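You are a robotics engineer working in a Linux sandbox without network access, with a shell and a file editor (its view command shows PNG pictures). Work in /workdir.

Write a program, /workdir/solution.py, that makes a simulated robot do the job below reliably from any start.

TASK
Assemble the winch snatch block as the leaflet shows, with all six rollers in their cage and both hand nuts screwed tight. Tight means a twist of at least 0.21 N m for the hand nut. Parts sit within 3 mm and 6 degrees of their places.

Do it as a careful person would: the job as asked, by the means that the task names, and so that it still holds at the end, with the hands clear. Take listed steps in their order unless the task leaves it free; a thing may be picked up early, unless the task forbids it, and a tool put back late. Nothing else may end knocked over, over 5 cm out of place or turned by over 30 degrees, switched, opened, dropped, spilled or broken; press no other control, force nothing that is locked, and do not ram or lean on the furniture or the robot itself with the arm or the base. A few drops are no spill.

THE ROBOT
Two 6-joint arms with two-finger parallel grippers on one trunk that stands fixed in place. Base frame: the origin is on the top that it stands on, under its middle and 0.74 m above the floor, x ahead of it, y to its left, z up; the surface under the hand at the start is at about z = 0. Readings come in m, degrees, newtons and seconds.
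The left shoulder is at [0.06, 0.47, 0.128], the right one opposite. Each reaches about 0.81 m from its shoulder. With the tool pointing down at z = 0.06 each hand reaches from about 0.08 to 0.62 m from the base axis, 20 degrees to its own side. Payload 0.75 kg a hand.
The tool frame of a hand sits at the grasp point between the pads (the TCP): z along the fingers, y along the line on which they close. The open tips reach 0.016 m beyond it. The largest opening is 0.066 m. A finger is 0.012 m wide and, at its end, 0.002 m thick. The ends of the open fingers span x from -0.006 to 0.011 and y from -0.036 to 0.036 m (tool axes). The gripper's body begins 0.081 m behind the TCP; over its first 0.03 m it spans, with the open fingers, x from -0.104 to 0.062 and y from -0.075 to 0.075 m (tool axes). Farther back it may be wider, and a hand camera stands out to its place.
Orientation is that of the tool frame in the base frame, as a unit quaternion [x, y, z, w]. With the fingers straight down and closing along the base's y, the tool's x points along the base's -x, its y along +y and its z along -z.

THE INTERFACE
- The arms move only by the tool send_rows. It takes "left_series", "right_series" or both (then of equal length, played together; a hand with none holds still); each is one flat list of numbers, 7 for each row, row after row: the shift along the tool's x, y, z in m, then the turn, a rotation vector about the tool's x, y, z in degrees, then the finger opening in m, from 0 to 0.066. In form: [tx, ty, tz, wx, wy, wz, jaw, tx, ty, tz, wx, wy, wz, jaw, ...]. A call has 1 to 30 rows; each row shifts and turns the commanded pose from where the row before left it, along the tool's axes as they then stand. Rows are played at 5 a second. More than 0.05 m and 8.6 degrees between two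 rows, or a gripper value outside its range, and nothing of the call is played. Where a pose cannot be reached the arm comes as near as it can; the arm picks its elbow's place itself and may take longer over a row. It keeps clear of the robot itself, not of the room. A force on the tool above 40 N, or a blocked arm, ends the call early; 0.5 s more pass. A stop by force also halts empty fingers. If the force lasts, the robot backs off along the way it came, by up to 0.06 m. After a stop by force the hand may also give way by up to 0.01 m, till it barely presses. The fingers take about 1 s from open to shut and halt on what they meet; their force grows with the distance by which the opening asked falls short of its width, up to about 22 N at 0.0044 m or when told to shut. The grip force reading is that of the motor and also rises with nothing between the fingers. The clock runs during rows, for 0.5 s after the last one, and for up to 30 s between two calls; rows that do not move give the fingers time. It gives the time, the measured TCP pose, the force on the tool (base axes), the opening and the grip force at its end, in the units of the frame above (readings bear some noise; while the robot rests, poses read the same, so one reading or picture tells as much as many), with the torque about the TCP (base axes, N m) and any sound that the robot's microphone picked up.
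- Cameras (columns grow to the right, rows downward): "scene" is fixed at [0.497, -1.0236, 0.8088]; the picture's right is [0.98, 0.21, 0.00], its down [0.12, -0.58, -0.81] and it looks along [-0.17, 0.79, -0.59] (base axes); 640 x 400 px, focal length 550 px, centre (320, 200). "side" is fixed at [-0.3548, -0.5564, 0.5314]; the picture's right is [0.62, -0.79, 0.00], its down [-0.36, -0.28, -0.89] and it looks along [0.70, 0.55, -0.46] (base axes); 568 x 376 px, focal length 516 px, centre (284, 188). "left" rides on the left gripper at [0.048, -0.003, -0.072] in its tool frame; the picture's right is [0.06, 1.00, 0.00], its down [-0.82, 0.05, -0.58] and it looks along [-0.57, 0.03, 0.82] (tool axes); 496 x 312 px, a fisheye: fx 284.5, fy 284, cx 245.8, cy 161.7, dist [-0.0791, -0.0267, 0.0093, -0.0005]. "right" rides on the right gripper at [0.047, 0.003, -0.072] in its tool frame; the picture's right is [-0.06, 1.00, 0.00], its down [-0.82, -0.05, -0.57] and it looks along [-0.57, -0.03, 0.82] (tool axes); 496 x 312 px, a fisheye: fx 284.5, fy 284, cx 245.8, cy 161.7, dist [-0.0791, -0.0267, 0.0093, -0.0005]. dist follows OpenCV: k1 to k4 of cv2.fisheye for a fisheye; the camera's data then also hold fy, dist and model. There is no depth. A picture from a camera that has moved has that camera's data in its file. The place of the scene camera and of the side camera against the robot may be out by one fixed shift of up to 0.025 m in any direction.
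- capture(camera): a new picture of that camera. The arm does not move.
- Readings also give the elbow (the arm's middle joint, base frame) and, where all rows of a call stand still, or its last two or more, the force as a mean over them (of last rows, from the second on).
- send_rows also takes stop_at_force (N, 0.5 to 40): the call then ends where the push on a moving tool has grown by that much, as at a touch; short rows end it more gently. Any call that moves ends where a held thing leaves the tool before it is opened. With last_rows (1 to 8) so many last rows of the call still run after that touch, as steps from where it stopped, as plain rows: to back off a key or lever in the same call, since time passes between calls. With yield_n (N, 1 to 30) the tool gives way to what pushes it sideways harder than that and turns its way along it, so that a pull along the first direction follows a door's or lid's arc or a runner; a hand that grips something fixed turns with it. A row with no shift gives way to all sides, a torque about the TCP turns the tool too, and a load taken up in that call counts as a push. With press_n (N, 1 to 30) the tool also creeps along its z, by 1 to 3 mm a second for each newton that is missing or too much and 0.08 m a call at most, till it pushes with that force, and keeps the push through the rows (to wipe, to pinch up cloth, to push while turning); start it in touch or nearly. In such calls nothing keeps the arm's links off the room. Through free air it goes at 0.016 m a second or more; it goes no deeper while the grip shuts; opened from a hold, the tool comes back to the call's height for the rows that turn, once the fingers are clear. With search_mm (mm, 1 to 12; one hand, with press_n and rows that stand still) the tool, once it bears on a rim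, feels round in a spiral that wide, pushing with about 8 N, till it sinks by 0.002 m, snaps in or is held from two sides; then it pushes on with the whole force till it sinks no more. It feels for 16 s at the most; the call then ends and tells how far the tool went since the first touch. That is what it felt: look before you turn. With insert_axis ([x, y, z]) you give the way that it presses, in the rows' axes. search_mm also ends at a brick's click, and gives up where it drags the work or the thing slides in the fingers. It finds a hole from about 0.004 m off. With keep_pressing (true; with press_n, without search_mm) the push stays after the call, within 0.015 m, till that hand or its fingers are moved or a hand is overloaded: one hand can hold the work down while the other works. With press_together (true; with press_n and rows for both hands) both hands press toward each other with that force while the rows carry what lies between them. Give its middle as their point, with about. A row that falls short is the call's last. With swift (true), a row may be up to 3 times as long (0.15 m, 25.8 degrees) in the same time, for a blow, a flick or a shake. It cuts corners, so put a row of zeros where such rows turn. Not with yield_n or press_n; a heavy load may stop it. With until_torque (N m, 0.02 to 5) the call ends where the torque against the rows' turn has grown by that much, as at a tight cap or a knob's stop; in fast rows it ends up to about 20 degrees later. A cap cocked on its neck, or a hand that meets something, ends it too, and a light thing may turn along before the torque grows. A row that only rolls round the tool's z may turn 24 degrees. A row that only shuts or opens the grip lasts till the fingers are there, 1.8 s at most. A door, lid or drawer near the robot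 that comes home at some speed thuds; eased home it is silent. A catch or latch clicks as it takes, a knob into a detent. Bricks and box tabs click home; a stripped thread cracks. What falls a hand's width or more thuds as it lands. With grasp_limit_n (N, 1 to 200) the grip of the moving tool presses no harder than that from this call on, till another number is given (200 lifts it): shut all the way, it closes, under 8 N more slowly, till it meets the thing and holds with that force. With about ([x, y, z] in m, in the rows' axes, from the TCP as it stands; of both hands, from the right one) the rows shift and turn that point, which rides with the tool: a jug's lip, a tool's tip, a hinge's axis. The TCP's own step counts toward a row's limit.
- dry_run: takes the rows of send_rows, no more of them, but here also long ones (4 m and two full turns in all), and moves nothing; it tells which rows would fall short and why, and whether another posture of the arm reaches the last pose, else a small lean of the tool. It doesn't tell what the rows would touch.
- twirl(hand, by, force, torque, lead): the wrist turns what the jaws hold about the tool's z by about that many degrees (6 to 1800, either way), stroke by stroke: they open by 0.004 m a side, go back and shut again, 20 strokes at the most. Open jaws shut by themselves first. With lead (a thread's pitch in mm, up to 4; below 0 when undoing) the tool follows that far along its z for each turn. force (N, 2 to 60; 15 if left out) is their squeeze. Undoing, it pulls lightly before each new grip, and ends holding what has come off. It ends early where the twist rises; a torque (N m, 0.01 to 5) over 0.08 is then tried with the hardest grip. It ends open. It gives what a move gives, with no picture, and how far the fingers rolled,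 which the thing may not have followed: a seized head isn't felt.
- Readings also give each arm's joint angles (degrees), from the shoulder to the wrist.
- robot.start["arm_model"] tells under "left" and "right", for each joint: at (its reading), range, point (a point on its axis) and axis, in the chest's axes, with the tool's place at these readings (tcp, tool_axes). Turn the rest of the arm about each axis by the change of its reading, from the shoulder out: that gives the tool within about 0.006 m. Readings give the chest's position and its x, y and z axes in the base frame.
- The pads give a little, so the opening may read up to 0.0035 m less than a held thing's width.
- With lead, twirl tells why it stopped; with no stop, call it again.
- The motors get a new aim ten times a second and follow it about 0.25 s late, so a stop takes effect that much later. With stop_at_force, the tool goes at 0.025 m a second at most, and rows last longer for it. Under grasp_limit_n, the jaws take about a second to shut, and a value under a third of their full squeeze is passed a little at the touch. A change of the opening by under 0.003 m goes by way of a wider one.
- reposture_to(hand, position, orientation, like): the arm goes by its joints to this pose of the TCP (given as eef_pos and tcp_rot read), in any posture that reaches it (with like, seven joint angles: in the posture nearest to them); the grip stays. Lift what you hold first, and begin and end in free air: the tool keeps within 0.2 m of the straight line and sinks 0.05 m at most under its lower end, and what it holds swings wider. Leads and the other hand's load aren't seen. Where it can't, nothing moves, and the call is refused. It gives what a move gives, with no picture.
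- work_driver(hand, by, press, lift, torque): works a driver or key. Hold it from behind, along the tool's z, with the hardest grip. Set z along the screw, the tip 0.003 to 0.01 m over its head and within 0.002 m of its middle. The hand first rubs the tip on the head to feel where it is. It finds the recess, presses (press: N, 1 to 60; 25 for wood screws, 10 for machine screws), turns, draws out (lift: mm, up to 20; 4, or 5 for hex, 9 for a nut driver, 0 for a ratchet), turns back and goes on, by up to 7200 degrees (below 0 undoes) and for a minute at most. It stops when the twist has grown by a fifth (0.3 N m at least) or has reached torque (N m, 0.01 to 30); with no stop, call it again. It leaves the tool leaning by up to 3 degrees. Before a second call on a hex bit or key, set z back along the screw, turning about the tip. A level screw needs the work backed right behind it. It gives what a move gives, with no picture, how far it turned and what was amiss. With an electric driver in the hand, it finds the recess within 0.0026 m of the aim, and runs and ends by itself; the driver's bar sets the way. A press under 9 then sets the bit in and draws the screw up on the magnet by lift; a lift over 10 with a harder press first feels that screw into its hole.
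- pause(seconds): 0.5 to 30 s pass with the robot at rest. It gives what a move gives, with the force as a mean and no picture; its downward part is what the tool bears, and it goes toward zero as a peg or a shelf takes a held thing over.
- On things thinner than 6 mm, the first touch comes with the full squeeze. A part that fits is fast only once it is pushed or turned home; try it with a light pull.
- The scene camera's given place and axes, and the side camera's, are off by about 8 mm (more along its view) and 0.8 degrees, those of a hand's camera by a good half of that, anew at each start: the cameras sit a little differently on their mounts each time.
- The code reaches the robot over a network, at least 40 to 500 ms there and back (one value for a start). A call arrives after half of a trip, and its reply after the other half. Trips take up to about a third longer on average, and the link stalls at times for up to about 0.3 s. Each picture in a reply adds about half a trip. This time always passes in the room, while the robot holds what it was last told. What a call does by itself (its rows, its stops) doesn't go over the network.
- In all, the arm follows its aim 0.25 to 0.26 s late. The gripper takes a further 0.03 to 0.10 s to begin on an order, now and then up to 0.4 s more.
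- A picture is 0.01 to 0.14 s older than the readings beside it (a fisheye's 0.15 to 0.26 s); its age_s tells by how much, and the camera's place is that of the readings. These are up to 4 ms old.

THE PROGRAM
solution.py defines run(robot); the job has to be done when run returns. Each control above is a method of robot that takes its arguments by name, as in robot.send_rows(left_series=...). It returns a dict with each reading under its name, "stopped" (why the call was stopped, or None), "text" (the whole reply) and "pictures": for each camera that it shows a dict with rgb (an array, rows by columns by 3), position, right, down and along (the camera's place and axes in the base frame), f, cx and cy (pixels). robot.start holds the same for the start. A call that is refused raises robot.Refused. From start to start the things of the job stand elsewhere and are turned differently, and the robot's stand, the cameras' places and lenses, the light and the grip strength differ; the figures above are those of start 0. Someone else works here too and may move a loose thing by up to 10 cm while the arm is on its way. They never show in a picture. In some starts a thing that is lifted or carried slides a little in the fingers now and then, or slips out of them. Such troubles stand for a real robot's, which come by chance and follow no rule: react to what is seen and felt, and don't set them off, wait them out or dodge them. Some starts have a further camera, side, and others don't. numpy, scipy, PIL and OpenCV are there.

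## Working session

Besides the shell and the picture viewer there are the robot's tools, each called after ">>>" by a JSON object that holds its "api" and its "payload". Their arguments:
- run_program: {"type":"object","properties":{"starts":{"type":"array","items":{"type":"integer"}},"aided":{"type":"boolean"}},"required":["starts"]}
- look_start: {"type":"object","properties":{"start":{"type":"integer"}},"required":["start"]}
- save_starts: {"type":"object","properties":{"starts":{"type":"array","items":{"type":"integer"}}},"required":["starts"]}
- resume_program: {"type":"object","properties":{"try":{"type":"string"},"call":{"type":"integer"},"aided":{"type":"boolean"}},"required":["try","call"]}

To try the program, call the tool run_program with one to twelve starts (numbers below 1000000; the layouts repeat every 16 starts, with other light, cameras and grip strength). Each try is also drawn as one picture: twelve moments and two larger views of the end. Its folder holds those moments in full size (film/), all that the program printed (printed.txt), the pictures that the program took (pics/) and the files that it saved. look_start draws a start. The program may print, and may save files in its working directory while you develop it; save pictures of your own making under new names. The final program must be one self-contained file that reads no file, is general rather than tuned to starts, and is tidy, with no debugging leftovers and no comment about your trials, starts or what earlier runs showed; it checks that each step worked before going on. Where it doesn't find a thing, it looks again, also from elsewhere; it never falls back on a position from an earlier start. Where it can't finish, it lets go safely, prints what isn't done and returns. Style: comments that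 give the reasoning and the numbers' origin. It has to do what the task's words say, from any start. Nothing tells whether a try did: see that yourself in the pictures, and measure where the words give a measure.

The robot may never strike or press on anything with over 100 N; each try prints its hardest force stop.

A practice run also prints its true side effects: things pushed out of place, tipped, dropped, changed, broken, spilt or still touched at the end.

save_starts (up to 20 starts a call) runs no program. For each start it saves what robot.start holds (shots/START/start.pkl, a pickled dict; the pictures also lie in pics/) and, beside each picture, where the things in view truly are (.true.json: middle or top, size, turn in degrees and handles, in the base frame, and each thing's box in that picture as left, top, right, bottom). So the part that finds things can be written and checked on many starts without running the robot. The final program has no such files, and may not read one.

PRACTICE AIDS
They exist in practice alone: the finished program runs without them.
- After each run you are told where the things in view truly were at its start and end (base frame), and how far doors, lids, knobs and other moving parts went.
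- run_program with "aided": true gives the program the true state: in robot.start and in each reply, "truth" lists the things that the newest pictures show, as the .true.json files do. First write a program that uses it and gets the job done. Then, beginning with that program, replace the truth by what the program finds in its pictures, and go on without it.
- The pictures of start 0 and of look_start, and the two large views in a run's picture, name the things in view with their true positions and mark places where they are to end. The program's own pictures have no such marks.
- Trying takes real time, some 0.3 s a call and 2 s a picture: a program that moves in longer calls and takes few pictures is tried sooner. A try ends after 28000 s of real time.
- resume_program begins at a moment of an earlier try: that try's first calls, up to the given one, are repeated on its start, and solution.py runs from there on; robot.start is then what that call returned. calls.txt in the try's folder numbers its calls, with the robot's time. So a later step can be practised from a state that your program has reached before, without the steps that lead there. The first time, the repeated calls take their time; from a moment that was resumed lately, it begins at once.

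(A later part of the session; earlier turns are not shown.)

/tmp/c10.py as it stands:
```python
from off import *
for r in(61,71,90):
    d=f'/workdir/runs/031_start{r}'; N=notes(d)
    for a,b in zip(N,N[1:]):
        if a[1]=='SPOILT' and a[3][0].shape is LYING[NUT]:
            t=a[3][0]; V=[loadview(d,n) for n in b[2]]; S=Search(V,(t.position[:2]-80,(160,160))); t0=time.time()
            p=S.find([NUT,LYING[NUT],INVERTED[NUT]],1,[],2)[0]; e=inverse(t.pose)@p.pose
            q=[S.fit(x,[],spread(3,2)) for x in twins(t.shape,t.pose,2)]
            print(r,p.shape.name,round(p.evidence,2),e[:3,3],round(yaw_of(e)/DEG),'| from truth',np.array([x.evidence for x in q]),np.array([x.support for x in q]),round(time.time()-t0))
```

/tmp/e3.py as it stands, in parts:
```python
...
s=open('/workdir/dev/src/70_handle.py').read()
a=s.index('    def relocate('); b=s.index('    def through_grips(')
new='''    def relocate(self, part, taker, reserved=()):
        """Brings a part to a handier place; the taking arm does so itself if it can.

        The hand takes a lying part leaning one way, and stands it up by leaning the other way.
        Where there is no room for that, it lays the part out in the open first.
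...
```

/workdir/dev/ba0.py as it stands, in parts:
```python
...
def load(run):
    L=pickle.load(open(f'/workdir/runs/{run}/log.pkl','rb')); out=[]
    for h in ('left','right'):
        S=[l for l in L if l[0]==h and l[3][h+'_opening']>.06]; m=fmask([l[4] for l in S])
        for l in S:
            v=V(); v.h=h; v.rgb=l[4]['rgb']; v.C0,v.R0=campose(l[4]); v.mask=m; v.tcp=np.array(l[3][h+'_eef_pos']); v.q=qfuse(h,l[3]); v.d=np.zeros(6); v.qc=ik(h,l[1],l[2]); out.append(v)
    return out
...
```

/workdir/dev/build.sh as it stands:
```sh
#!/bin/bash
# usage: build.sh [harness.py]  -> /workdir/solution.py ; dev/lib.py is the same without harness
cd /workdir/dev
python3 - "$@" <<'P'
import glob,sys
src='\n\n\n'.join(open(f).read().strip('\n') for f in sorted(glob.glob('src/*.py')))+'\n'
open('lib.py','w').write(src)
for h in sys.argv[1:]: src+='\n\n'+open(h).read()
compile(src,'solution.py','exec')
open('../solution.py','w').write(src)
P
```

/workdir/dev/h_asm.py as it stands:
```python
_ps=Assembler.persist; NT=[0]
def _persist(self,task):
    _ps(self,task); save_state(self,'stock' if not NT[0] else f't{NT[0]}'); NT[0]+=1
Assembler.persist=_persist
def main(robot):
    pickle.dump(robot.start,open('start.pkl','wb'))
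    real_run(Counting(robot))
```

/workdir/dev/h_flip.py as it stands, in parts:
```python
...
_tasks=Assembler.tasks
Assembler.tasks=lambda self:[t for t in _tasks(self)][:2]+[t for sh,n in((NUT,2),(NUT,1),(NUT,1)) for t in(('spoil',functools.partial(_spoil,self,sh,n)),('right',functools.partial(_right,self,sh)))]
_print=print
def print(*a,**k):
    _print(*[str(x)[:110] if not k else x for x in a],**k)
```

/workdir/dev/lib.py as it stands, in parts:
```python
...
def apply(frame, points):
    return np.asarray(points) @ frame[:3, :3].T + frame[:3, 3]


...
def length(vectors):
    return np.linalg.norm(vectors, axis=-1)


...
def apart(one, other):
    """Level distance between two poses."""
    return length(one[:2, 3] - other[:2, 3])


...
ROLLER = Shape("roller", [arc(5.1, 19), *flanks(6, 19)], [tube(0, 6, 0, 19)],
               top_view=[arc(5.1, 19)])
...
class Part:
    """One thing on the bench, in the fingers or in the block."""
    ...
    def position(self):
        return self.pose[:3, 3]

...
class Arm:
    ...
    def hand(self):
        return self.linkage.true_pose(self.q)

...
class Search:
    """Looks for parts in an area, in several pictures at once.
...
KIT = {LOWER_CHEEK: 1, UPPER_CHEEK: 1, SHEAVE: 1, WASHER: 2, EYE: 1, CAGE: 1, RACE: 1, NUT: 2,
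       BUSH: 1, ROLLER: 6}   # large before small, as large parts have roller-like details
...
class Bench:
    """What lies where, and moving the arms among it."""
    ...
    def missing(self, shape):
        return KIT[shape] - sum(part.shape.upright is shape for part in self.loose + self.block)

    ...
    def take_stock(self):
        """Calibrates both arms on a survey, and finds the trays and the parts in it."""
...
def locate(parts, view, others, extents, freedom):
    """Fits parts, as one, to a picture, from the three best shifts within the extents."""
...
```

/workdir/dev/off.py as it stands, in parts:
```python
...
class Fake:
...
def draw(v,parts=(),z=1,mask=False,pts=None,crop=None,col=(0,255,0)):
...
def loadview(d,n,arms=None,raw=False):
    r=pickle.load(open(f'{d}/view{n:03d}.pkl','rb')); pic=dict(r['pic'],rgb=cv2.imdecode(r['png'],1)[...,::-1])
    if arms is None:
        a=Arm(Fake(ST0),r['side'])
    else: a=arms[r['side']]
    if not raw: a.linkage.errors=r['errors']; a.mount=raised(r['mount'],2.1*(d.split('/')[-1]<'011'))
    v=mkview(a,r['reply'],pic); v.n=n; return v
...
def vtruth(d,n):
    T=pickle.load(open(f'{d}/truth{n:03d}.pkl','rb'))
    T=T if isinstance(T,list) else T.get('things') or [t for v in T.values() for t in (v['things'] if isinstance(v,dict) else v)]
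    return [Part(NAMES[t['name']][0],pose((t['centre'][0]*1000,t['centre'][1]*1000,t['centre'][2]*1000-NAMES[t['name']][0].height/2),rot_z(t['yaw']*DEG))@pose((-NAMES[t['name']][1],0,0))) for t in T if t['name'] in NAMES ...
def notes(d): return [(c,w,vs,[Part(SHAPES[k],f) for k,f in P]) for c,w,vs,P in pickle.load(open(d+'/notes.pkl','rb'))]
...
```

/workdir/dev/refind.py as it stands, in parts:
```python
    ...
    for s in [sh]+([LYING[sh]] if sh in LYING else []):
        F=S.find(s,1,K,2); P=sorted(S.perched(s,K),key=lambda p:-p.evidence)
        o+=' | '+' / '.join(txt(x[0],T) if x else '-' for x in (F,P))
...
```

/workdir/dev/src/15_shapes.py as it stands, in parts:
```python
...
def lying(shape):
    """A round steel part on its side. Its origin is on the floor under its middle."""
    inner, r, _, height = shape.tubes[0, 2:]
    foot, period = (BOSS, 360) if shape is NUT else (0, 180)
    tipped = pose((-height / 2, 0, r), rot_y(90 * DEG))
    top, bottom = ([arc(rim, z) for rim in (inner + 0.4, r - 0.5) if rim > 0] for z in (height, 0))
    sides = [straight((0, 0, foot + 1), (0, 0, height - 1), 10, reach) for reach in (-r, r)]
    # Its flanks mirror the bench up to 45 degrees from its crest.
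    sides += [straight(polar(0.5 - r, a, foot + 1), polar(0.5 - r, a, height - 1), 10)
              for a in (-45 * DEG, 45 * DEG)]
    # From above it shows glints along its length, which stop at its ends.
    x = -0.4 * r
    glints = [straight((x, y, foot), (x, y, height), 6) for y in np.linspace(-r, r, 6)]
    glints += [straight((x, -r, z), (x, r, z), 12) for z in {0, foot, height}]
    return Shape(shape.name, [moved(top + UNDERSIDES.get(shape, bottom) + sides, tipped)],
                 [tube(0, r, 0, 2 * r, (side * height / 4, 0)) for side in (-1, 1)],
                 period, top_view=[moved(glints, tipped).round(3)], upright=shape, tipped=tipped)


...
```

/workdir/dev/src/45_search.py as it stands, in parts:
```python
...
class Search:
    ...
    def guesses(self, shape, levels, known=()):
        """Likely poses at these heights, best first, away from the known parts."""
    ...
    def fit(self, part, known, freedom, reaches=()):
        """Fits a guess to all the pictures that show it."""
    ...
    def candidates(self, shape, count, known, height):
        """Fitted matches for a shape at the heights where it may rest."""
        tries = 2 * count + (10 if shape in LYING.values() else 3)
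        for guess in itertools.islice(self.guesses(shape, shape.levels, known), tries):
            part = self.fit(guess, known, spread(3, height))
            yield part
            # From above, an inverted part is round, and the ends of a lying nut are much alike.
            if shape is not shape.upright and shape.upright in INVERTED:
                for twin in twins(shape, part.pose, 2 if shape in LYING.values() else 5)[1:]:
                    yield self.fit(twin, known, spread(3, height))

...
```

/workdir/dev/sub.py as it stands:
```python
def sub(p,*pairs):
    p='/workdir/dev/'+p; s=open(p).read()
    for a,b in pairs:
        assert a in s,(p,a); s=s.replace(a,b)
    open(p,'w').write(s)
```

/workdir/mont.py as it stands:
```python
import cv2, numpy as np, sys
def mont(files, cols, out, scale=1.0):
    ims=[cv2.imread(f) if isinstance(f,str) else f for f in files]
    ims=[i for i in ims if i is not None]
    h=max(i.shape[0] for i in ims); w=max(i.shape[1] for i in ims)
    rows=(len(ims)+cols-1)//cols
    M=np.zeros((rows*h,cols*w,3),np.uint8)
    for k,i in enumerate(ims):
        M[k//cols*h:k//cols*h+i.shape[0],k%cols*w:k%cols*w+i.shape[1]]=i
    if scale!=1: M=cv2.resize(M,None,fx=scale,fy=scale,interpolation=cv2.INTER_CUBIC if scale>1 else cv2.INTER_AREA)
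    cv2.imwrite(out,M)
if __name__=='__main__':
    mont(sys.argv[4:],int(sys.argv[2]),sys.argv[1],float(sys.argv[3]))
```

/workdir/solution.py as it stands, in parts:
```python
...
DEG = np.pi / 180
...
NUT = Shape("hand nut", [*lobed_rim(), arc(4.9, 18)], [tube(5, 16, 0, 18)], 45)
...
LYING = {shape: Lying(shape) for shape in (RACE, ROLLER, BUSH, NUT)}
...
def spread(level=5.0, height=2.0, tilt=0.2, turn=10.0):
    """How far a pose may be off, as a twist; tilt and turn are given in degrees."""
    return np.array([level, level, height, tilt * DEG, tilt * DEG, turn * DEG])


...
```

View /workdir/v/a.png

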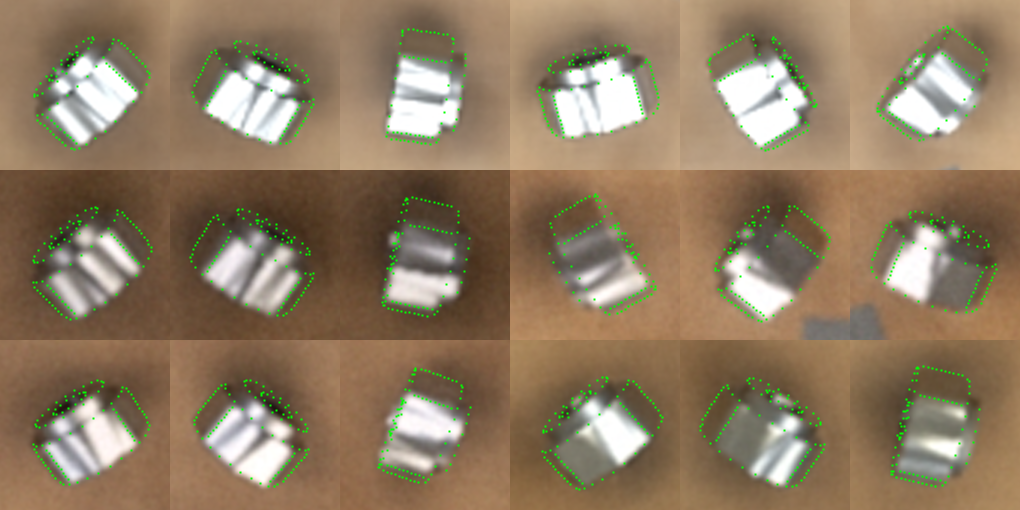

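```bash
cd /workdir && cat > /tmp/e10.py <<'E'
from sub import sub
sub('src/45_search.py',("""        for guess in itertools.islice(self.guesses(shape, shape.levels, known), tries):
            part = self.fit(guess, known, spread(3, height))
""","""        # A lying nut's lobes glint alike, so that a guess may be one of them, or 6 mm, aside.
        reaches = (12, 8, 8, 6) if shape is LYING[NUT] else ()
        for guess in itertools.islice(self.guesses(shape, shape.levels, known), tries):
            part = self.fit(guess, known, spread(3, height), reaches)
"""),("yield self.fit(twin, known, spread(3, height))","yield self.fit(twin, known, spread(3, height), reaches)"))
E
./py /tmp/e10.py; sed -i 's/S.find(s,1,K,2)/S.find([s],1,K,2)/' dev/refind.py; dev/build.sh h_base.py h_asm.py; cp dev/final_029.txt solution.py
sed -i 's/t.position\[:2\]-80,(160,160)/t.position[:2]-50,(100,100)/' /tmp/c10.py; ./py /tmp/c10.py; ls runs | tr '\n' ' ' | cut -c1-3000
```

```text
61 lying hand nut 0.52 [-0.19  0.53 -2.22] 1 | from truth [0.52 0.35] [0.48 0.27] 2
61 lying hand nut 0.55 [-0.72  0.58 -2.24] 0 | from truth [0.55 0.4 ] [0.52 0.33] 2
71 lying hand nut 0.43 [-1.19 -0.19 -2.04] 2 | from truth [0.43 0.32] [0.35 0.22] 1
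71 lying hand nut 0.47 [ 0.79 -0.46 -3.53] 1 | from truth [0.47 0.39] [0.42 0.31] 1
90 lying hand nut 0.48 [-0.28 -0.17 -2.49] 1 | from truth [0.48 0.34] [0.43 0.25] 1
90 lying hand nut 0.49 [-3.12  0.89 -1.42] 1 | from truth [0.5  0.44] [0.45 0.38] 2
002_start0 003_start0 003_start3 004_start10 004_start14 004_start2 005_start0 006_start1 006_start10 007_start1 007_start10 007_start23 008_start0 008_start1 009_start0 009_start1 010_start0 010_start1 010_start10 011_start0 011_start12 011_start2 011_start6 012_start1 012_start2 012_start3 012_start6 013_start1 014_start1 014_start2 014_start3 014_start6 015_start1 015_start2 015_start3 015_start6 016_start0 016_start1 016_start12 016_start14 016_start2 016_start3 017_start3 018_start3 019_start3 020_start3 021_start1 021_start14 021_start16 021_start2 021_start20 021_start21 021_start24 021_start25 021_start27 021_start28 021_start29 021_start7 022_start1 022_start16 022_start20 022_start29 022_start35 022_start38 022_start41 022_start42 022_start44 022_start46 022_start47 022_start7 023_start48 023_start49 023_start50 023_start51 023_start52 023_start53 023_start54 023_start55 023_start56 023_start57 023_start58 023_start59 024_start61 024_start62 024_start63 024_start64 024_start66 024_start67 024_start68 024_start69 024_start71 024_start73 025_start60 025_start65 025_start66 025_start68 025_start69 025_start70 025_start72 025_start74 026_start16 026_start56 026_start61 026_start62 026_start63 026_start72 027_start76 027_start77 027_start78 027_start79 027_start80 027_start81 027_start82 027_start83 027_start84 027_start85 027_start87 027_start88 028_start65 028_start79 028_start80 028_start81 029_start81 029_start86 029_start89 029_start90 029_start91 029_start92 029_start93 029_start94 029_start95 029_start96 029_start97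 029_start98 030_start61 030_start62 030_start71 030_start90 031_start61 031_start71 031_start90 
```

```bash
cd /workdir && timeout 550 ./py dev/refind.py 025 2>&1 | cut -c1-200
```

```text
60 39 washer [414. 216.   7.]  |  z6.6 t0 e0.42 /  z8.0 t14 e0.61 2s
60 53 sheave [353. 215.  12.]  |  z11.0 t0 e0.42 /  z12.1 t4 e0.46 2s
60 93 roller [503. 129.   0.]  | F[218 251] z4.6 t0 e0.18 / F[354 144] z43.7 t19 e0.15 | lyF[215 246] z-0.7 t0 e0.39 / lyF[216 249] z-0.3 t13 e0.25 4s
60 150 hand nut [213.   1.  18.]  | F[243 -96] z0.1 t0 e0.15 /  z18.0 t1 e0.48 | lyF[ 264 -100] z-6.1 t0 e0.04 / ly z13.6 t24 e0.11 8s
65 39 sheave [263. 182.   6.]  |  z3.9 t0 e0.39 /  z5.0 t5 e0.43 1s
65 100 roller [ 493. -127.    4.]  | F[ 271 -112] z-3.7 t0 e0.31 / F[ 268 -151] z-5.2 t15 e0.29 | lyF[218 -49] z0.0 t0 e0.46 / lyF[221 -45] z2.9 t44 e0.32 4s
66 56 roller [175. 174.  -4.]  |  z4.7 t0 e0.22 / F[282 147] z46.6 t12 e0.16 | ly z0.8 t0 e0.54 / ly z3.2 t58 e0.46 4s
66 82 roller [ 228. -157.    0.]  | F[274 207] z5.0 t0 e0.20 / F[290 134] z17.0 t5 e0.17 | lyF[274 211] z0.1 t0 e0.24 / lyF[426 294] z3.3 t26 e0.09 4s
Traceback (most recent call last):
  File "/workdir/dev/refind.py", line 25, in <module>
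    for d,n,b,sh,S,T in cases(sys.argv[1]):
                        ~~~~~^^^^^^^^^^^^^
  File "/workdir/dev/refind.py", line 19, in cases
    b.loose.remove(min((p for p in b.loose if p.shape.upright is sh),key=lambda p:apart(p.pose,p0.pose)))
                   ~~~^^^^^^^^^^^^^^^^^^^^^^^^^^^^^^^^^^^^^^^^^^^^^^^^^^^^^^^^^^^^^^^^^^^^^^^^^^^^^^^^^^
ValueError: min() iterable argument is empty
```

```bash
cd /workdir && cat > /tmp/c12.py <<'E'
from off import *
import os
for d in sys.argv[1:]:
    d='/workdir/runs/'+d; t0=time.time()
    b=Bench(Fake(pickle.load(open(d+'/start.pkl','rb')))); arms={a.side:a for a in b.arms}
    N=notes(d); 
    V=[]
    for n in range(22):
        V.append(loadview(d,n,arms,True))
    V=[v for v in V if v.hand[2,3]>150]
    b.survey=lambda t=0:V; b.take_stock()
    print(d[-14:],len(V),round(time.time()-t0),'s',{s.name:b.missing(s) for s in KIT if b.missing(s)},[(p.shape.name,round(p.evidence,2),p.position.round().tolist()) for p in b.loose if p.shape.upright is not p.shape or p.evidence<.36])
E
(./py /tmp/c12.py 022_start46 026_start62 > /tmp/o1 2>&1 &  ./py /tmp/c12.py 024_start62 030_start62 > /tmp/o2 2>&1; wait); cat /tmp/o1 /tmp/o2
```

```text
ns/022_start46 22 54 s {} [('lying roller', np.float64(0.53), [465.0, -60.0, 1.0])]
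ns/026_start62 22 51 s {} [('lying roller', np.float64(0.39), [466.0, -59.0, 1.0])]
ns/024_start62 22 59 s {} [('lying roller', np.float64(0.37), [466.0, -60.0, -0.0])]
ns/030_start62 22 49 s {} [('lying roller', np.float64(0.31), [463.0, -60.0, -1.0])]
```

```bash
cd /workdir && dev/build.sh h_base.py h_asm.py; timeout 500 python3 dev/mock.py 016_start0 14 2>&1 | tail -8 | cut -c1-200; cp dev/final_029.txt solution.py
```

```text
The snatch block is assembled, and both hand nuts are tight.
```

```bash
cd /workdir && diff dev/src_029/15_shapes.py dev/src/15_shapes.py | grep '^<' ; diff dev/src_029/45_search.py dev/src/45_search.py | grep '^<'; diff dev/src_029/60_bench.py dev/src/60_bench.py | grep '^<'; grep -n "def novelty" -A22 dev/src/30_view.py
```

```text
<     return np.c_[edges[:, :3] @ rot_z(angle).T, edges[:, 3:6] @ rot_z(angle).T, edges[:, 6]]
<     def __init__(self, name, edges, tubes, period=0, levels=(0, 4), top_view=None):
<         self.upright = self
< class Lying(Shape):
<     """A round part that has fallen over. Its origin is on the floor under its middle."""
< 
<     def __init__(self, upright):
<         inner, r, _, height = upright.tubes[0, 2:]
<         half = height / 2
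<         self.tipped = pose((-half, 0, r), rot_y(90 * DEG))
<         rims = np.vstack([arc(radius, height) for radius in (inner + 0.4, r - 0.5) if radius > 0])
<         end = np.c_[apply(self.tipped, rims[:, :3]), rims[:, 3:6] @ rot_y(90 * DEG).T, rims[:, 6]]
<         sides = [straight((1 - half, 0, r), (half - 1, 0, r), 10, side * r) for side in (-1, 1)]
<         # From above it shows glints along its length, which stop at its ends.
<         z = 1.4 * r
<         glints = [straight((-half, y, z), (half, y, z), 6) for y in np.linspace(-r, r, 6)]
<         crests = [straight((x, -r, z), (x, r, z), 12) for x in (-half, half)]
<         super().__init__(upright.name, [end, turned(end, np.pi), *sides],
<                          [tube(0, r, 0, 2 * r, (x, 0)) for x in (-half / 2, half / 2)],
<                          180, top_view=glints + crests)
<         self.upright = upright
< 
<     def distance(self, x, y, z):
<         return self.upright.distance(self.tipped[2, 3] - z, y, x - self.tipped[0, 3])
< 
< 
< LYING = {shape: Lying(shape) for shape in (RACE, ROLLER, BUSH, NUT)}
<         local = apply(inverse(self.pose), points).astype(np.float32)
<         return self.shape.distance(local[..., 0], local[..., 1], local[..., 2])
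<             if part.shape is not part.shape.upright:
<     def find(self, shape, count, known=(), height=1.5, doubt=lambda place: 0, dropped=False):
<         """Up to so many parts of this shape, best first once marked down for their places."""
<         tries, found = 2 * count + (3 if shape is shape.upright else 10), []
<         candidates = [self.fit(part, known, spread(3, height))
<                       for part in itertools.islice(self.guesses(shape, shape.levels, known), tries)]
<         candidates += self.perched(shape, known) if dropped else []
<         for part in candidates:
<         for part in sorted(candidates, key=lambda part: -part.evidence):
<         enough = SEEN - 0.012 * self.setbacks   # by the last attempt this is down to FAINT
<         for shape in (*KIT, *LYING.values()):
<             if self.missing(shape.upright):
<                 found = search.find(shape, self.missing(shape.upright), self.loose + self.block,
<             self.trays, self.loose = search.find(TRAY, 2, height=height), []
106:    def novelty(self, part):
107-        """How far the colours within a part's outline lie from all those round about it."""
108-        pixels = self.outline(part.shape.edges, part.pose)[1]
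109-        middle, radius = cv2.minEnclosingCircle(np.float32(pixels))
110-        ring = np.vstack([turned(arc(radius * scale + 2, 0), a)[:, :2]
111-                          for scale in (1.1, 1.4) for a in (0, 1)])
112-        inside = sample(self.colours, middle + np.multiply.outer((0.3, 0.7), pixels - middle))
113-        outside = sample(self.colours, [middle + ring]) / LEVELS
114-        return length(inside.reshape(-1, 1, 3) / LEVELS - outside).min(axis=1).mean()
115-
116-    def plan(self, area, z, scale=1):
117-        """The picture laid onto an area (corner, size) at height z, at so many mm a pixel.
118-
119-        Gives the window of the area that it covers, the colours there and which are valid.
120-        """
121-        xs, ys = (corner + scale * (np.arange(size // (4 * scale)) * 4 + 1.5)
122-                  for corner, size in np.transpose(area))
123-        grid = np.stack([*np.meshgrid(xs, ys), np.full((len(ys), len(xs)), z)], axis=-1)
124-        # Beyond 50 degrees from the vertical a picture is too coarse to be of use.
125-        steep = length(grid - self.camera[:3, 3]) < (self.camera[2, 3] - z) / np.cos(50 * DEG)
126-        pixels = self.project(grid).astype(np.float32)
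127-        x, y, w, h = np.maximum(cv2.boundingRect(sample(self.clear, pixels) * steep), (0, 0, 1, 1))
128-        pixels, steep = (cv2.resize(coarse[y:y + h, x:x + w], None, fx=4, fy=4)
```

```bash
cd /workdir && cat > /tmp/c13.py <<'E'
from off import *
L=LYING[ROLLER]; E=L.edges
for d in sorted(glob.glob('/workdir/runs/0[23]*/notes.pkl')):
    d=d[:-10]
    try: N=notes(d)
    except Exception as e: continue
    o=''
    for c,w,vs,P in N:
        if w in('sighted','found') and P and P[0].shape is L and vs:
            V=[loadview(d,n) for n in vs]; r=[]
            for e in (E,E[:-20]):
                L.edges=e; p=Part(L,P[0].pose)
                if w=='found': Search(V).fit(p,[],spread(3,2)); r.append(p.evidence)
                else: r.append(locate([p],V[0],[],(5,5,0),spread(3,.7)))
                r.append(apart(p.pose,P[0].pose))
            o+=f' {w[0]}{r[0]:.2f}({r[1]:.0f})/{r[2]:.2f}({r[3]:.0f})'
    if o: print(d[-11:],o[:260])
E
./py /tmp/c13.py
```

```text
021_start14  s0.39(1)/0.45(5) s0.54(4)/0.52(4)
022_start46  s0.44(0)/0.51(0) s0.40(0)/0.48(0)
024_start66  f0.33(0)/0.34(0) f0.13(1)/0.15(1) s0.33(1)/0.46(0) s0.21(1)/0.28(4) f0.45(0)/0.42(0) f0.12(0)/0.13(0) s0.63(0)/0.60(0) s0.60(0)/0.67(0) f0.53(0)/0.54(0) f0.06(0)/0.11(0) f0.53(0)/0.49(0) f0.11(1)/0.15(0)
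024_start67  f0.12(0)/0.14(0) f-0.12(0)/-0.12(0) s0.54(0)/0.63(0) s0.50(0)/0.56(0)
024_start69  f0.27(0)/0.31(2) f0.15(1)/0.22(0) s0.38(3)/0.50(3) s0.56(5)/0.64(5)
025_start60  f0.39(1)/0.37(0) s0.57(2)/0.49(0) s0.54(2)/0.56(0)
025_start65  f0.47(1)/0.43(0) s0.53(0)/0.51(0) s0.50(0)/0.59(0)
025_start66  f0.53(0)/0.54(0) f0.14(1)/0.19(0) s0.71(0)/0.73(0) s0.64(0)/0.64(0) f0.26(1)/0.24(0) f0.12(4)/0.17(1) f0.00(0)/0.00(0) f0.30(0)/0.33(0) f0.23(1)/0.28(0) f0.10(0)/0.12(0) f0.10(1)/0.11(0) f0.09(1)/0.06(0)
025_start68  f0.26(0)/0.30(0) s0.35(1)/0.36(5) s0.34(1)/0.23(3) s0.44(1)/0.43(2) s0.47(0)/0.47(0) f0.35(0)/0.30(0) s0.45(5)/0.48(4) s0.30(1)/0.41(0)
025_start69  f0.13(1)/0.08(1) f0.35(0)/0.43(0) f0.14(1)/0.11(1) s0.34(2)/0.42(0) s0.37(6)/0.38(3) f0.10(0)/0.17(0) f0.32(0)/0.34(0)
025_start70  f0.39(1)/0.45(0) s0.49(0)/0.49(0) s0.63(0)/0.70(0) s0.47(5)/0.48(4) s0.48(4)/0.49(3) s0.46(5)/0.41(0) s0.54(2)/0.44(0) s0.43(3)/0.47(0) s0.52(2)/0.55(4) f0.58(1)/0.54(0) s0.46(2)/0.48(3) s0.53(0)/0.44(0)
025_start74  f0.51(0)/0.53(0) f0.46(0)/0.49(0) s0.47(0)/0.55(0) s0.45(0)/0.55(0) s0.56(0)/0.56(0) s0.61(0)/0.42(2) s0.49(0)/0.54(0) s0.58(0)/0.69(0) f0.20(1)/0.13(2) f0.29(2)/0.30(1) f0.11(2)/0.10(1) f0.23(1)/0.22(1) f0.08(3)/-0.02(2) f0.19(3)/0.16(1) f0.12(1)/0.11(1) f0.
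```

```bash
cd /workdir && cat > /tmp/e11.py <<'E'
from sub import sub
sub('src/15_shapes.py',("""    # Its flanks mirror the bench up to 45 degrees from its crest.
""","""    # Its flanks mirror the bench up to 45 degrees from its crest; a roller is too thin to show it.
"""),("""              for a in (-45 * DEG, 45 * DEG)]""","""              for a in (-45 * DEG, 45 * DEG) if shape is not ROLLER]"""))
E
./py /tmp/e11.py; dev/build.sh h_base.py h_asm.py; cp dev/final_029.txt solution.py; (./py /tmp/c12.py 022_start46 026_start62 > /tmp/o1 2>&1 &  ./py /tmp/c12.py 024_start62 030_start62 > /tmp/o2 2>&1; wait); cat /tmp/o1 /tmp/o2
```

```text
ns/022_start46 22 47 s {} [('lying roller', np.float64(0.48), [464.0, -60.0, 2.0])]
ns/026_start62 22 41 s {} [('lying roller', np.float64(0.39), [466.0, -59.0, 0.0])]
ns/024_start62 22 48 s {} [('lying roller', np.float64(0.38), [466.0, -60.0, 0.0])]
ns/030_start62 22 43 s {} [('lying roller', np.float64(0.3), [461.0, -60.0, -1.0])]
```

```bash
cd /workdir && sed -i 's/for sh,n in((NUT,2),(NUT,1),(NUT,1))/for sh,n in((NUT,2),(NUT,1),(CAGE,2))/' dev/h_flip.py && dev/build.sh h_base.py h_asm.py h_flip.py
```

```text
(no output)
```

>>> {"api": "run_program", "payload": {"starts": [62,71,90], "aided": true}}

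```text
start 62: the program ran to its end; ended at 1018 s after 670 calls; force stops 0; side effects: none; picture: runs/032_start62/film.png
truly, at the start (base frame, m): lower cheek middle [0.318, 0.131, 0.031], turned 176.0 degrees; thrust washer middle [0.333, -0.133, 0.014], turned -90.0 degrees; thrust washer middle [0.333, -0.211, 0.014], turned -90.0 degrees; inner race middle [0.315, -0.067, 0.011], turned 173.0 degrees; rope sheave middle [0.302, 0.415, 0.015], turned -91.0 degrees; roller cage middle [0.266, 0.312, 0.014], turned -11.0 degrees; steel roller middle [0.315, -0.404, 0.01], turned -71.0 degrees; steel roller middle [0.098, -0.144, 0.01], turned 161.0 degrees; steel roller middle [0.188, -0.097, 0.01], turned -8.0 degrees; steel roller middle [0.217, -0.006, 0.01], turned -15.0 degrees; steel roller middle [0.465, -0.062, 0.006], turned -176.0 degrees; steel roller middle [0.444, -0.158, 0.014], turned -81.0 degrees; spacer bush middle [0.403, -0.199, 0.019], turned -87.0 degrees; anchor eye middle [0.463, -0.258, 0.012], turned 93.0 degrees; upper cheek middle [0.435, 0.371, 0.024], turned -91.0 degrees; hand nut middle [0.421, -0.419, 0.009], turned -164.0 degrees
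truly, at the end (base frame, m): lower cheek middle [0.318, 0.131, 0.031], turned 176.0 degrees; thrust washer middle [0.333, -0.133, 0.014], turned -90.0 degrees; thrust washer middle [0.333, -0.211, 0.014], turned -90.0 degrees; inner race middle [0.315, -0.067, 0.011], turned 173.0 degrees; rope sheave middle [0.302, 0.415, 0.015], turned -91.0 degrees; roller cage middle [0.098, 0.146, 0.01], turned -130.0 degrees; steel roller middle [0.315, -0.404, 0.01], turned -71.0 degrees; steel roller middle [0.098, -0.144, 0.01], turned 161.0 degrees; steel roller middle [0.188, -0.097, 0.01], turned -8.0 degrees; steel roller middle [0.217, -0.006, 0.01], turned -15.0 degrees; steel roller middle [0.465, -0.062, 0.006], turned -176.0 degrees; steel roller middle [0.444, -0.158, 0.014], turned -81.0 degrees; spacer bush middle [0.403, -0.199, 0.019], turned -87.0 degrees; anchor eye middle [0.463, -0.258, 0.012], turned 93.0 degrees; upper cheek middle [0.435, 0.371, 0.024], turned -91.0 degrees; hand nut middle [0.154, 0.077, 0.009], turned 129.0 degrees
Trying again, as the inverted hand nut lies the other way up.
Trying again, as the hand nut is not where it was.
The snatch block is assembled, and both hand nuts are tight.

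start 71: the program ran to its end; ended at 978 s after 676 calls; force stops 0; side effects: none; picture: runs/032_start71/film.png
truly, at the start (base frame, m): lower cheek middle [0.192, 0.103, 0.031], turned 172.0 degrees; thrust washer middle [0.333, -0.133, 0.014], turned -90.0 degrees; thrust washer middle [0.333, -0.211, 0.014], turned -90.0 degrees; inner race middle [0.434, -0.002, 0.011], turned -168.0 degrees; rope sheave middle [0.305, 0.41, 0.015], turned -90.0 degrees; roller cage middle [0.203, 0.25, 0.01], turned 95.0 degrees; steel roller middle [0.297, -0.377, 0.01], turned -129.0 degrees; steel roller middle [0.48, 0.017, 0.01], turned -28.0 degrees; steel roller middle [0.201, -0.413, 0.01], turned -71.0 degrees; steel roller middle [0.24, -0.381, 0.01], turned -34.0 degrees; steel roller middle [0.26, -0.054, 0.01], turned 176.0 degrees; steel roller middle [0.495, -0.118, 0.014], turned 5.0 degrees; spacer bush middle [0.341, -0.071, 0.015], turned -171.0 degrees; anchor eye middle [0.451, -0.23, 0.012], turned 151.0 degrees; upper cheek middle [0.439, 0.367, 0.024], turned -90.0 degrees; hand nut middle [0.478, -0.357, 0.009], turned 104.0 degrees
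truly, at the end (base frame, m): lower cheek middle [0.192, 0.103, 0.031], turned 172.0 degrees; thrust washer middle [0.333, -0.133, 0.014], turned -90.0 degrees; thrust washer middle [0.333, -0.211, 0.014], turned -90.0 degrees; inner race middle [0.434, -0.002, 0.011], turned -168.0 degrees; rope sheave middle [0.305, 0.41, 0.015], turned -90.0 degrees; roller cage middle [0.364, 0.094, 0.01], turned -30.0 degrees; steel roller middle [0.297, -0.377, 0.01], turned -129.0 degrees; steel roller middle [0.48, 0.017, 0.01], turned -28.0 degrees; steel roller middle [0.201, -0.413, 0.01], turned -71.0 degrees; steel roller middle [0.24, -0.381, 0.01], turned -34.0 degrees; steel roller middle [0.26, -0.054, 0.01], turned 176.0 degrees; steel roller middle [0.495, -0.118, 0.014], turned 5.0 degrees; spacer bush middle [0.341, -0.071, 0.015], turned -171.0 degrees; anchor eye middle [0.451, -0.23, 0.012], turned 151.0 degrees; upper cheek middle [0.439, 0.367, 0.024], turned -90.0 degrees; hand nut middle [0.379, 0.187, 0.009], turned -98.0 degrees
Trying again, as the inverted hand nut lies the other way up.
Trying again, as the hand nut lies the other way up.
Trying again, as the inverted hand nut lies the other way up.
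Trying again, as the hand nut lies the other way up.
Trying again, as the inverted hand nut lies the other way up.
The snatch block is assembled, and both hand nuts are tight.

start 90: the program ran to its end; ended at 1226 s after 802 calls; force stops 0; side effects: none; picture: runs/032_start90/film.png
truly, at the start (base frame, m): lower cheek middle [0.243, 0.083, 0.031], turned -107.0 degrees; thrust washer middle [0.333, -0.133, 0.014], turned -90.0 degrees; thrust washer middle [0.333, -0.211, 0.014], turned -90.0 degrees; inner race middle [0.122, -0.322, 0.011], turned 113.0 degrees; rope sheave middle [0.301, 0.407, 0.015], turned -92.0 degrees; roller cage middle [0.396, 0.126, 0.01], turned -49.0 degrees; steel roller middle [0.282, -0.078, 0.01], turned -117.0 degrees; steel roller middle [0.424, -0.058, 0.01], turned 135.0 degrees; steel roller middle [0.228, -0.099, 0.01], turned -23.0 degrees; steel roller middle [0.325, -0.346, 0.01], turned 153.0 degrees; steel roller middle [0.318, -0.39, 0.01], turned 78.0 degrees; steel roller middle [0.209, -0.163, 0.01], turned -174.0 degrees; spacer bush middle [0.453, -0.01, 0.015], turned 33.0 degrees; anchor eye middle [0.469, -0.206, 0.012], turned -90.0 degrees; upper cheek middle [0.433, 0.358, 0.024], turned -92.0 degrees; hand nut middle [0.162, -0.225, 0.009], turned -22.0 degrees
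truly, at the end (base frame, m): lower cheek middle [0.243, 0.083, 0.031], turned -107.0 degrees; thrust washer middle [0.333, -0.133, 0.014], turned -90.0 degrees; thrust washer middle [0.333, -0.211, 0.014], turned -90.0 degrees; inner race middle [0.122, -0.322, 0.011], turned 113.0 degrees; rope sheave middle [0.301, 0.407, 0.015], turned -92.0 degrees; roller cage middle [0.386, 0.17, 0.01], turned 135.0 degrees; steel roller middle [0.282, -0.078, 0.01], turned -117.0 degrees; steel roller middle [0.424, -0.058, 0.01], turned 135.0 degrees; steel roller middle [0.228, -0.099, 0.01], turned -23.0 degrees; steel roller middle [0.325, -0.346, 0.01], turned 153.0 degrees; steel roller middle [0.318, -0.39, 0.01], turned 78.0 degrees; steel roller middle [0.209, -0.163, 0.01], turned -174.0 degrees; spacer bush middle [0.453, -0.01, 0.015], turned 33.0 degrees; anchor eye middle [0.469, -0.206, 0.012], turned -90.0 degrees; upper cheek middle [0.433, 0.358, 0.024], turned -92.0 degrees; hand nut middle [0.139, 0.023, 0.009], turned -177.0 degrees
Trying again, as the inverted hand nut lies the other way up.
Trying again, as the cage is not where it was.
Trying again, as the fingers did not close on the lying cage.
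The snatch block is assembled, and both hand nuts are tight.
```

```bash
cd /workdir && cp dev/final_029.txt solution.py; cat dev/fl.py; python3 dev/fl.py 032 | cut -c1-1800; cat dev/pics.py
```

```text
# fl.py RUNGLOB [from] : one-line trace of picks, sightings, finds and setbacks
import glob,re,sys
for f in sorted(glob.glob(f'/workdir/runs/{sys.argv[1]}*/log.txt')):
    out='== '+f.split('/')[-2]; on=len(sys.argv)<3 and False
    for l in open(f):
        w=l.split()
        if len(w)<2 or not re.match(r'c\d+$',w[0]): continue
        on=on or (w[1]=='cheek' if len(sys.argv)<3 else int(w[0][1:])>=int(sys.argv[2]))
        if not on: continue
        m=re.match(r'c\d+ \S+ (v\d+ )?(.*?) s(\S+) \[(\S+) (\S+) (\S+)\]',l); nm=m and m[2].replace('inverted ','I-').replace('lying ','L-').replace('hand ','')
        if w[1]=='pick': out+=f' | {w[0]} P {nm}@{float(w[-1]):.0f}'
        elif w[1]=='sighted': out+=f' {m[3][1:]}'
        elif w[1]=='twin': out+=f'(tw{m[3][1:]})'
        elif w[1]=='setdown': out+=f' >{nm} z{float(m[6]):.0f}'
        elif w[1]=='found': out+=f' F {m[1] or ""}{nm} z{float(m[6]):.0f} {w[-1]}'
        elif w[1]=='SETBACK': out+=' !'+' '.join(w[2:]).replace('the ','')[:34]
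        elif w[1] in('SPOILT','RIGHTED','DROP'): out+='\n '+w[1]
    print(out)
== 032_start62 | c94 P nut@34 .71 .69 >L-nut z1 | c130 P L-nut@34 .49 .55 >I-nut z2
 SPOILT F v34 nut z-1 0.39 | c189 P nut@0 .39(tw.58) !inverted hand nut lies other way u | c195 P I-nut@34 .49(tw.47) .45(tw.42) >L-nut z-1 | c231 P L-nut@34 .39 .42 >nut z-0 | c271 P nut@0 .75 .70 >nut z1
 RIGHTED | c306 P nut@34 .65 .64 >L-nut z-0
 SPOILT F v48 nut z-1 0.19 F v48 L-nut z-2 0.45 | c369 P L-nut@34 .61 .59 >nut z2 | c404 P nut@0 .03(tw.05) !hand nut is not where it was F v56 nut z-1 0.58 | c437 P nut@0 .71 .70 >nut z-2
 RIGHTED | c472 P cage@34 .80 .73 >L-cage z2 | c505 P L-cage@34 .55 .65 >I-cage z1
 SPOILT F v67 cage z2 0.18 F v67 I-cage z1 0.52 | c566 P I-cage@34 .67 .70 >L-cage z0 | c600 P L-cage@34 .53 .68 >cage z0 | c636 P cage@0 .80 .73 >cage z1
 RIGHTED
== 032_start71 | c94 P nut@34 .58 .57 >L-nut z1 | c130 P L-nut@34 .45 .38 >I-nut z5
 SPOILT F v34 nut z-2 0.40 | c190 P nut@0 .43(tw.49) .31(tw.60) !inverted hand nut lies other way u | c201 P I-nut@34 .45(tw.55) !hand nut lies other way up | c207 P nut@0 .44(tw.54) !inverted hand nut lies other way u | c213 P I-nut@34 .33(tw.50) !hand nut lies other way up | c219 P nut@0 .43(tw.54) !inverted hand nut lies other way u | c225 P I-nut@34 .52(tw.47) .60 >L-nut z2 | c262 P L-nut@34 .51 .44 >nut z0 | c300 P nut@0 .60 .65 >nut z-1
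 RIGHTED | c336 P nut@34 .68 .72 >L-nut z-0
 SPOILT F v53 nut z-4 0.20 F v53 L-nut z-4 0.48 | c397 P L-nut@34 .47 .44 >nut z1 | c433 P nut@0 .71 .75 >nut z-1
 RIGHTED | c472 P cage@34 .77 .76 >L-cage z2 | c507 P L-cage@34 .52 .59 >I-cage z0
 SPOILT F v66 cage z1 0.15 F v66 I-cage z-0 0.49 | c569 P I-cage@34 .65 .70 >L-cage z2 | c604 P L-cage@34 .31 .56 >cage z5 | c639 P cage@0 .84 .81 >cage z-0
 RIGHTED
== 032_start90 | c94 P nut@0 .70 .63 >nut z-1 | c130 P nut@34 .70 .73 >L-nut z2 | c163 P L-nut@34 .57 .38 >I-nut z3
 SPOILT F v36 nut z-2 0.43 | c223 P nut@0 .40(tw.70) !inverted hand nut lies other way u | c232 P I-nut@34 .64 .58 >L-nut z1 | c267 P L-nut@34 .60 .57 >nut z2 | c302 P nut@0 .71 .79 >nut z-1
 RIGHTED | c338 P nut@34 .69 .74 >L-nut z-1
 SPOILT F v50 nut z-2 0.17 F v50 L-nut z-3 0.50 | c401 P L-nut@34 .49 .52 >nut z1 | c438 P nut@0 .82 .66 >nut z-1
 RIGHTED | c476 P cage@34 .84 .02(tw.05) !cage is not where it was F v61 cage z-1 0.61 | c512 P cage@0 .83 .79 >cage z0 | c546 P cage@34 .79 .71 >L-cage z4 | c581 P L-cage@34 .52 .63 >I-cage z-0
 SPOILT F v72 cage z17 0.18 F v72 I-cage z-0 0.54 | c645 P I-cage@34 .69 .72 >L-cage z2 | c681 P L-cage@34 .32 .29 !fingers did not close on lying cag F v81 cage z5 0.09 F v81 L-cage z-0 0.55 | c727 P L-cage@34 .62 .64 >cage z0 | c765 P cage@0 .82 .80 >cage z0
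 RIGHTED
# usage: pics.py rundir size zoom view[:note] ...   crops round the noted part with the noted poses drawn
from off import *
d=glob.glob('/workdir/runs/'+sys.argv[1])[0]; size,z=int(sys.argv[2]),int(sys.argv[3]); N=pickle.load(open(d+'/notes.pkl','rb')); ims=[]
args=[]
for a in sys.argv[4:]: args+=[a] if a[0].isdigit() else [f'{n[2][-1]}:{a}' for n in N if n[1]==a]
for a in args:
    n,_,w=a.partition(':'); n=int(n); v=loadview(d,n); m=[x for x in N if n in x[2] and w in x[1]]
    P=[Part(SHAPES[k],f) for k,f in m[-1][3]] if m else []
    c=apply(P[0].pose,(0,0,P[0].shape.height*.7)) if P else v.hand[:3,3]
    im=draw(v,P,z,crop=(c,size) if size else None); cv2.putText(im,f'{n} {m[-1][1] if m else ""}',(2,12),0,.45,(255,255,0)); ims.append(im)
mont(ims,max(1,min(len(ims),1600//ims[0].shape[1])),'/workdir/v/a.png')
```

```bash
cd /workdir && cat > /tmp/c14.py <<'E'
from off import *
d='/workdir/runs/032_start71'; N=notes(d); ims=[]
for a,b in zip(N,N[1:]):
    if b[1]=='twin' and a[0]<240:
        v=loadview(d,b[2][0]); c=apply(a[3][0].pose,(0,0,14)); z=3 if length(c-v.camera[:3,3])>140 else 2
        print(a[0],b[2],a[3][0].shape.name,a[3][0].position,b[3][0].position)
        ims.append(np.vstack([draw(v,P,z,crop=(c,210)) for P in ([],a[3],b[3])]))
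cv2.imwrite('/workdir/v/a.png',np.hstack(ims))
print([t.position for t in vtruth(d,b[2][0] if 0 else 35) if t.shape is NUT])
E
./py /tmp/c14.py
```

```text
193 [35] hand nut [ 498.06 -420.88   -1.83] [ 498.41 -420.66   -1.83]
198 [36] hand nut [ 496.82 -421.11   -1.73] [ 498.3  -420.78    0.28]
204 [37] inverted hand nut [ 497.11 -420.12    0.22] [ 496.79 -419.44    2.91]
210 [38] hand nut [ 496.82 -420.92    2.81] [ 497.43 -420.9     5.28]
216 [39] inverted hand nut [ 498.94 -421.56    5.22] [ 498.79 -420.98    3.35]
222 [40] hand nut [ 497.58 -419.44    3.33] [ 497.24 -420.92    0.81]
228 [41] inverted hand nut [ 497.62 -420.12    0.79] [ 497.39 -419.75    1.94]
[array([ 494., -422.,    0.])]
```

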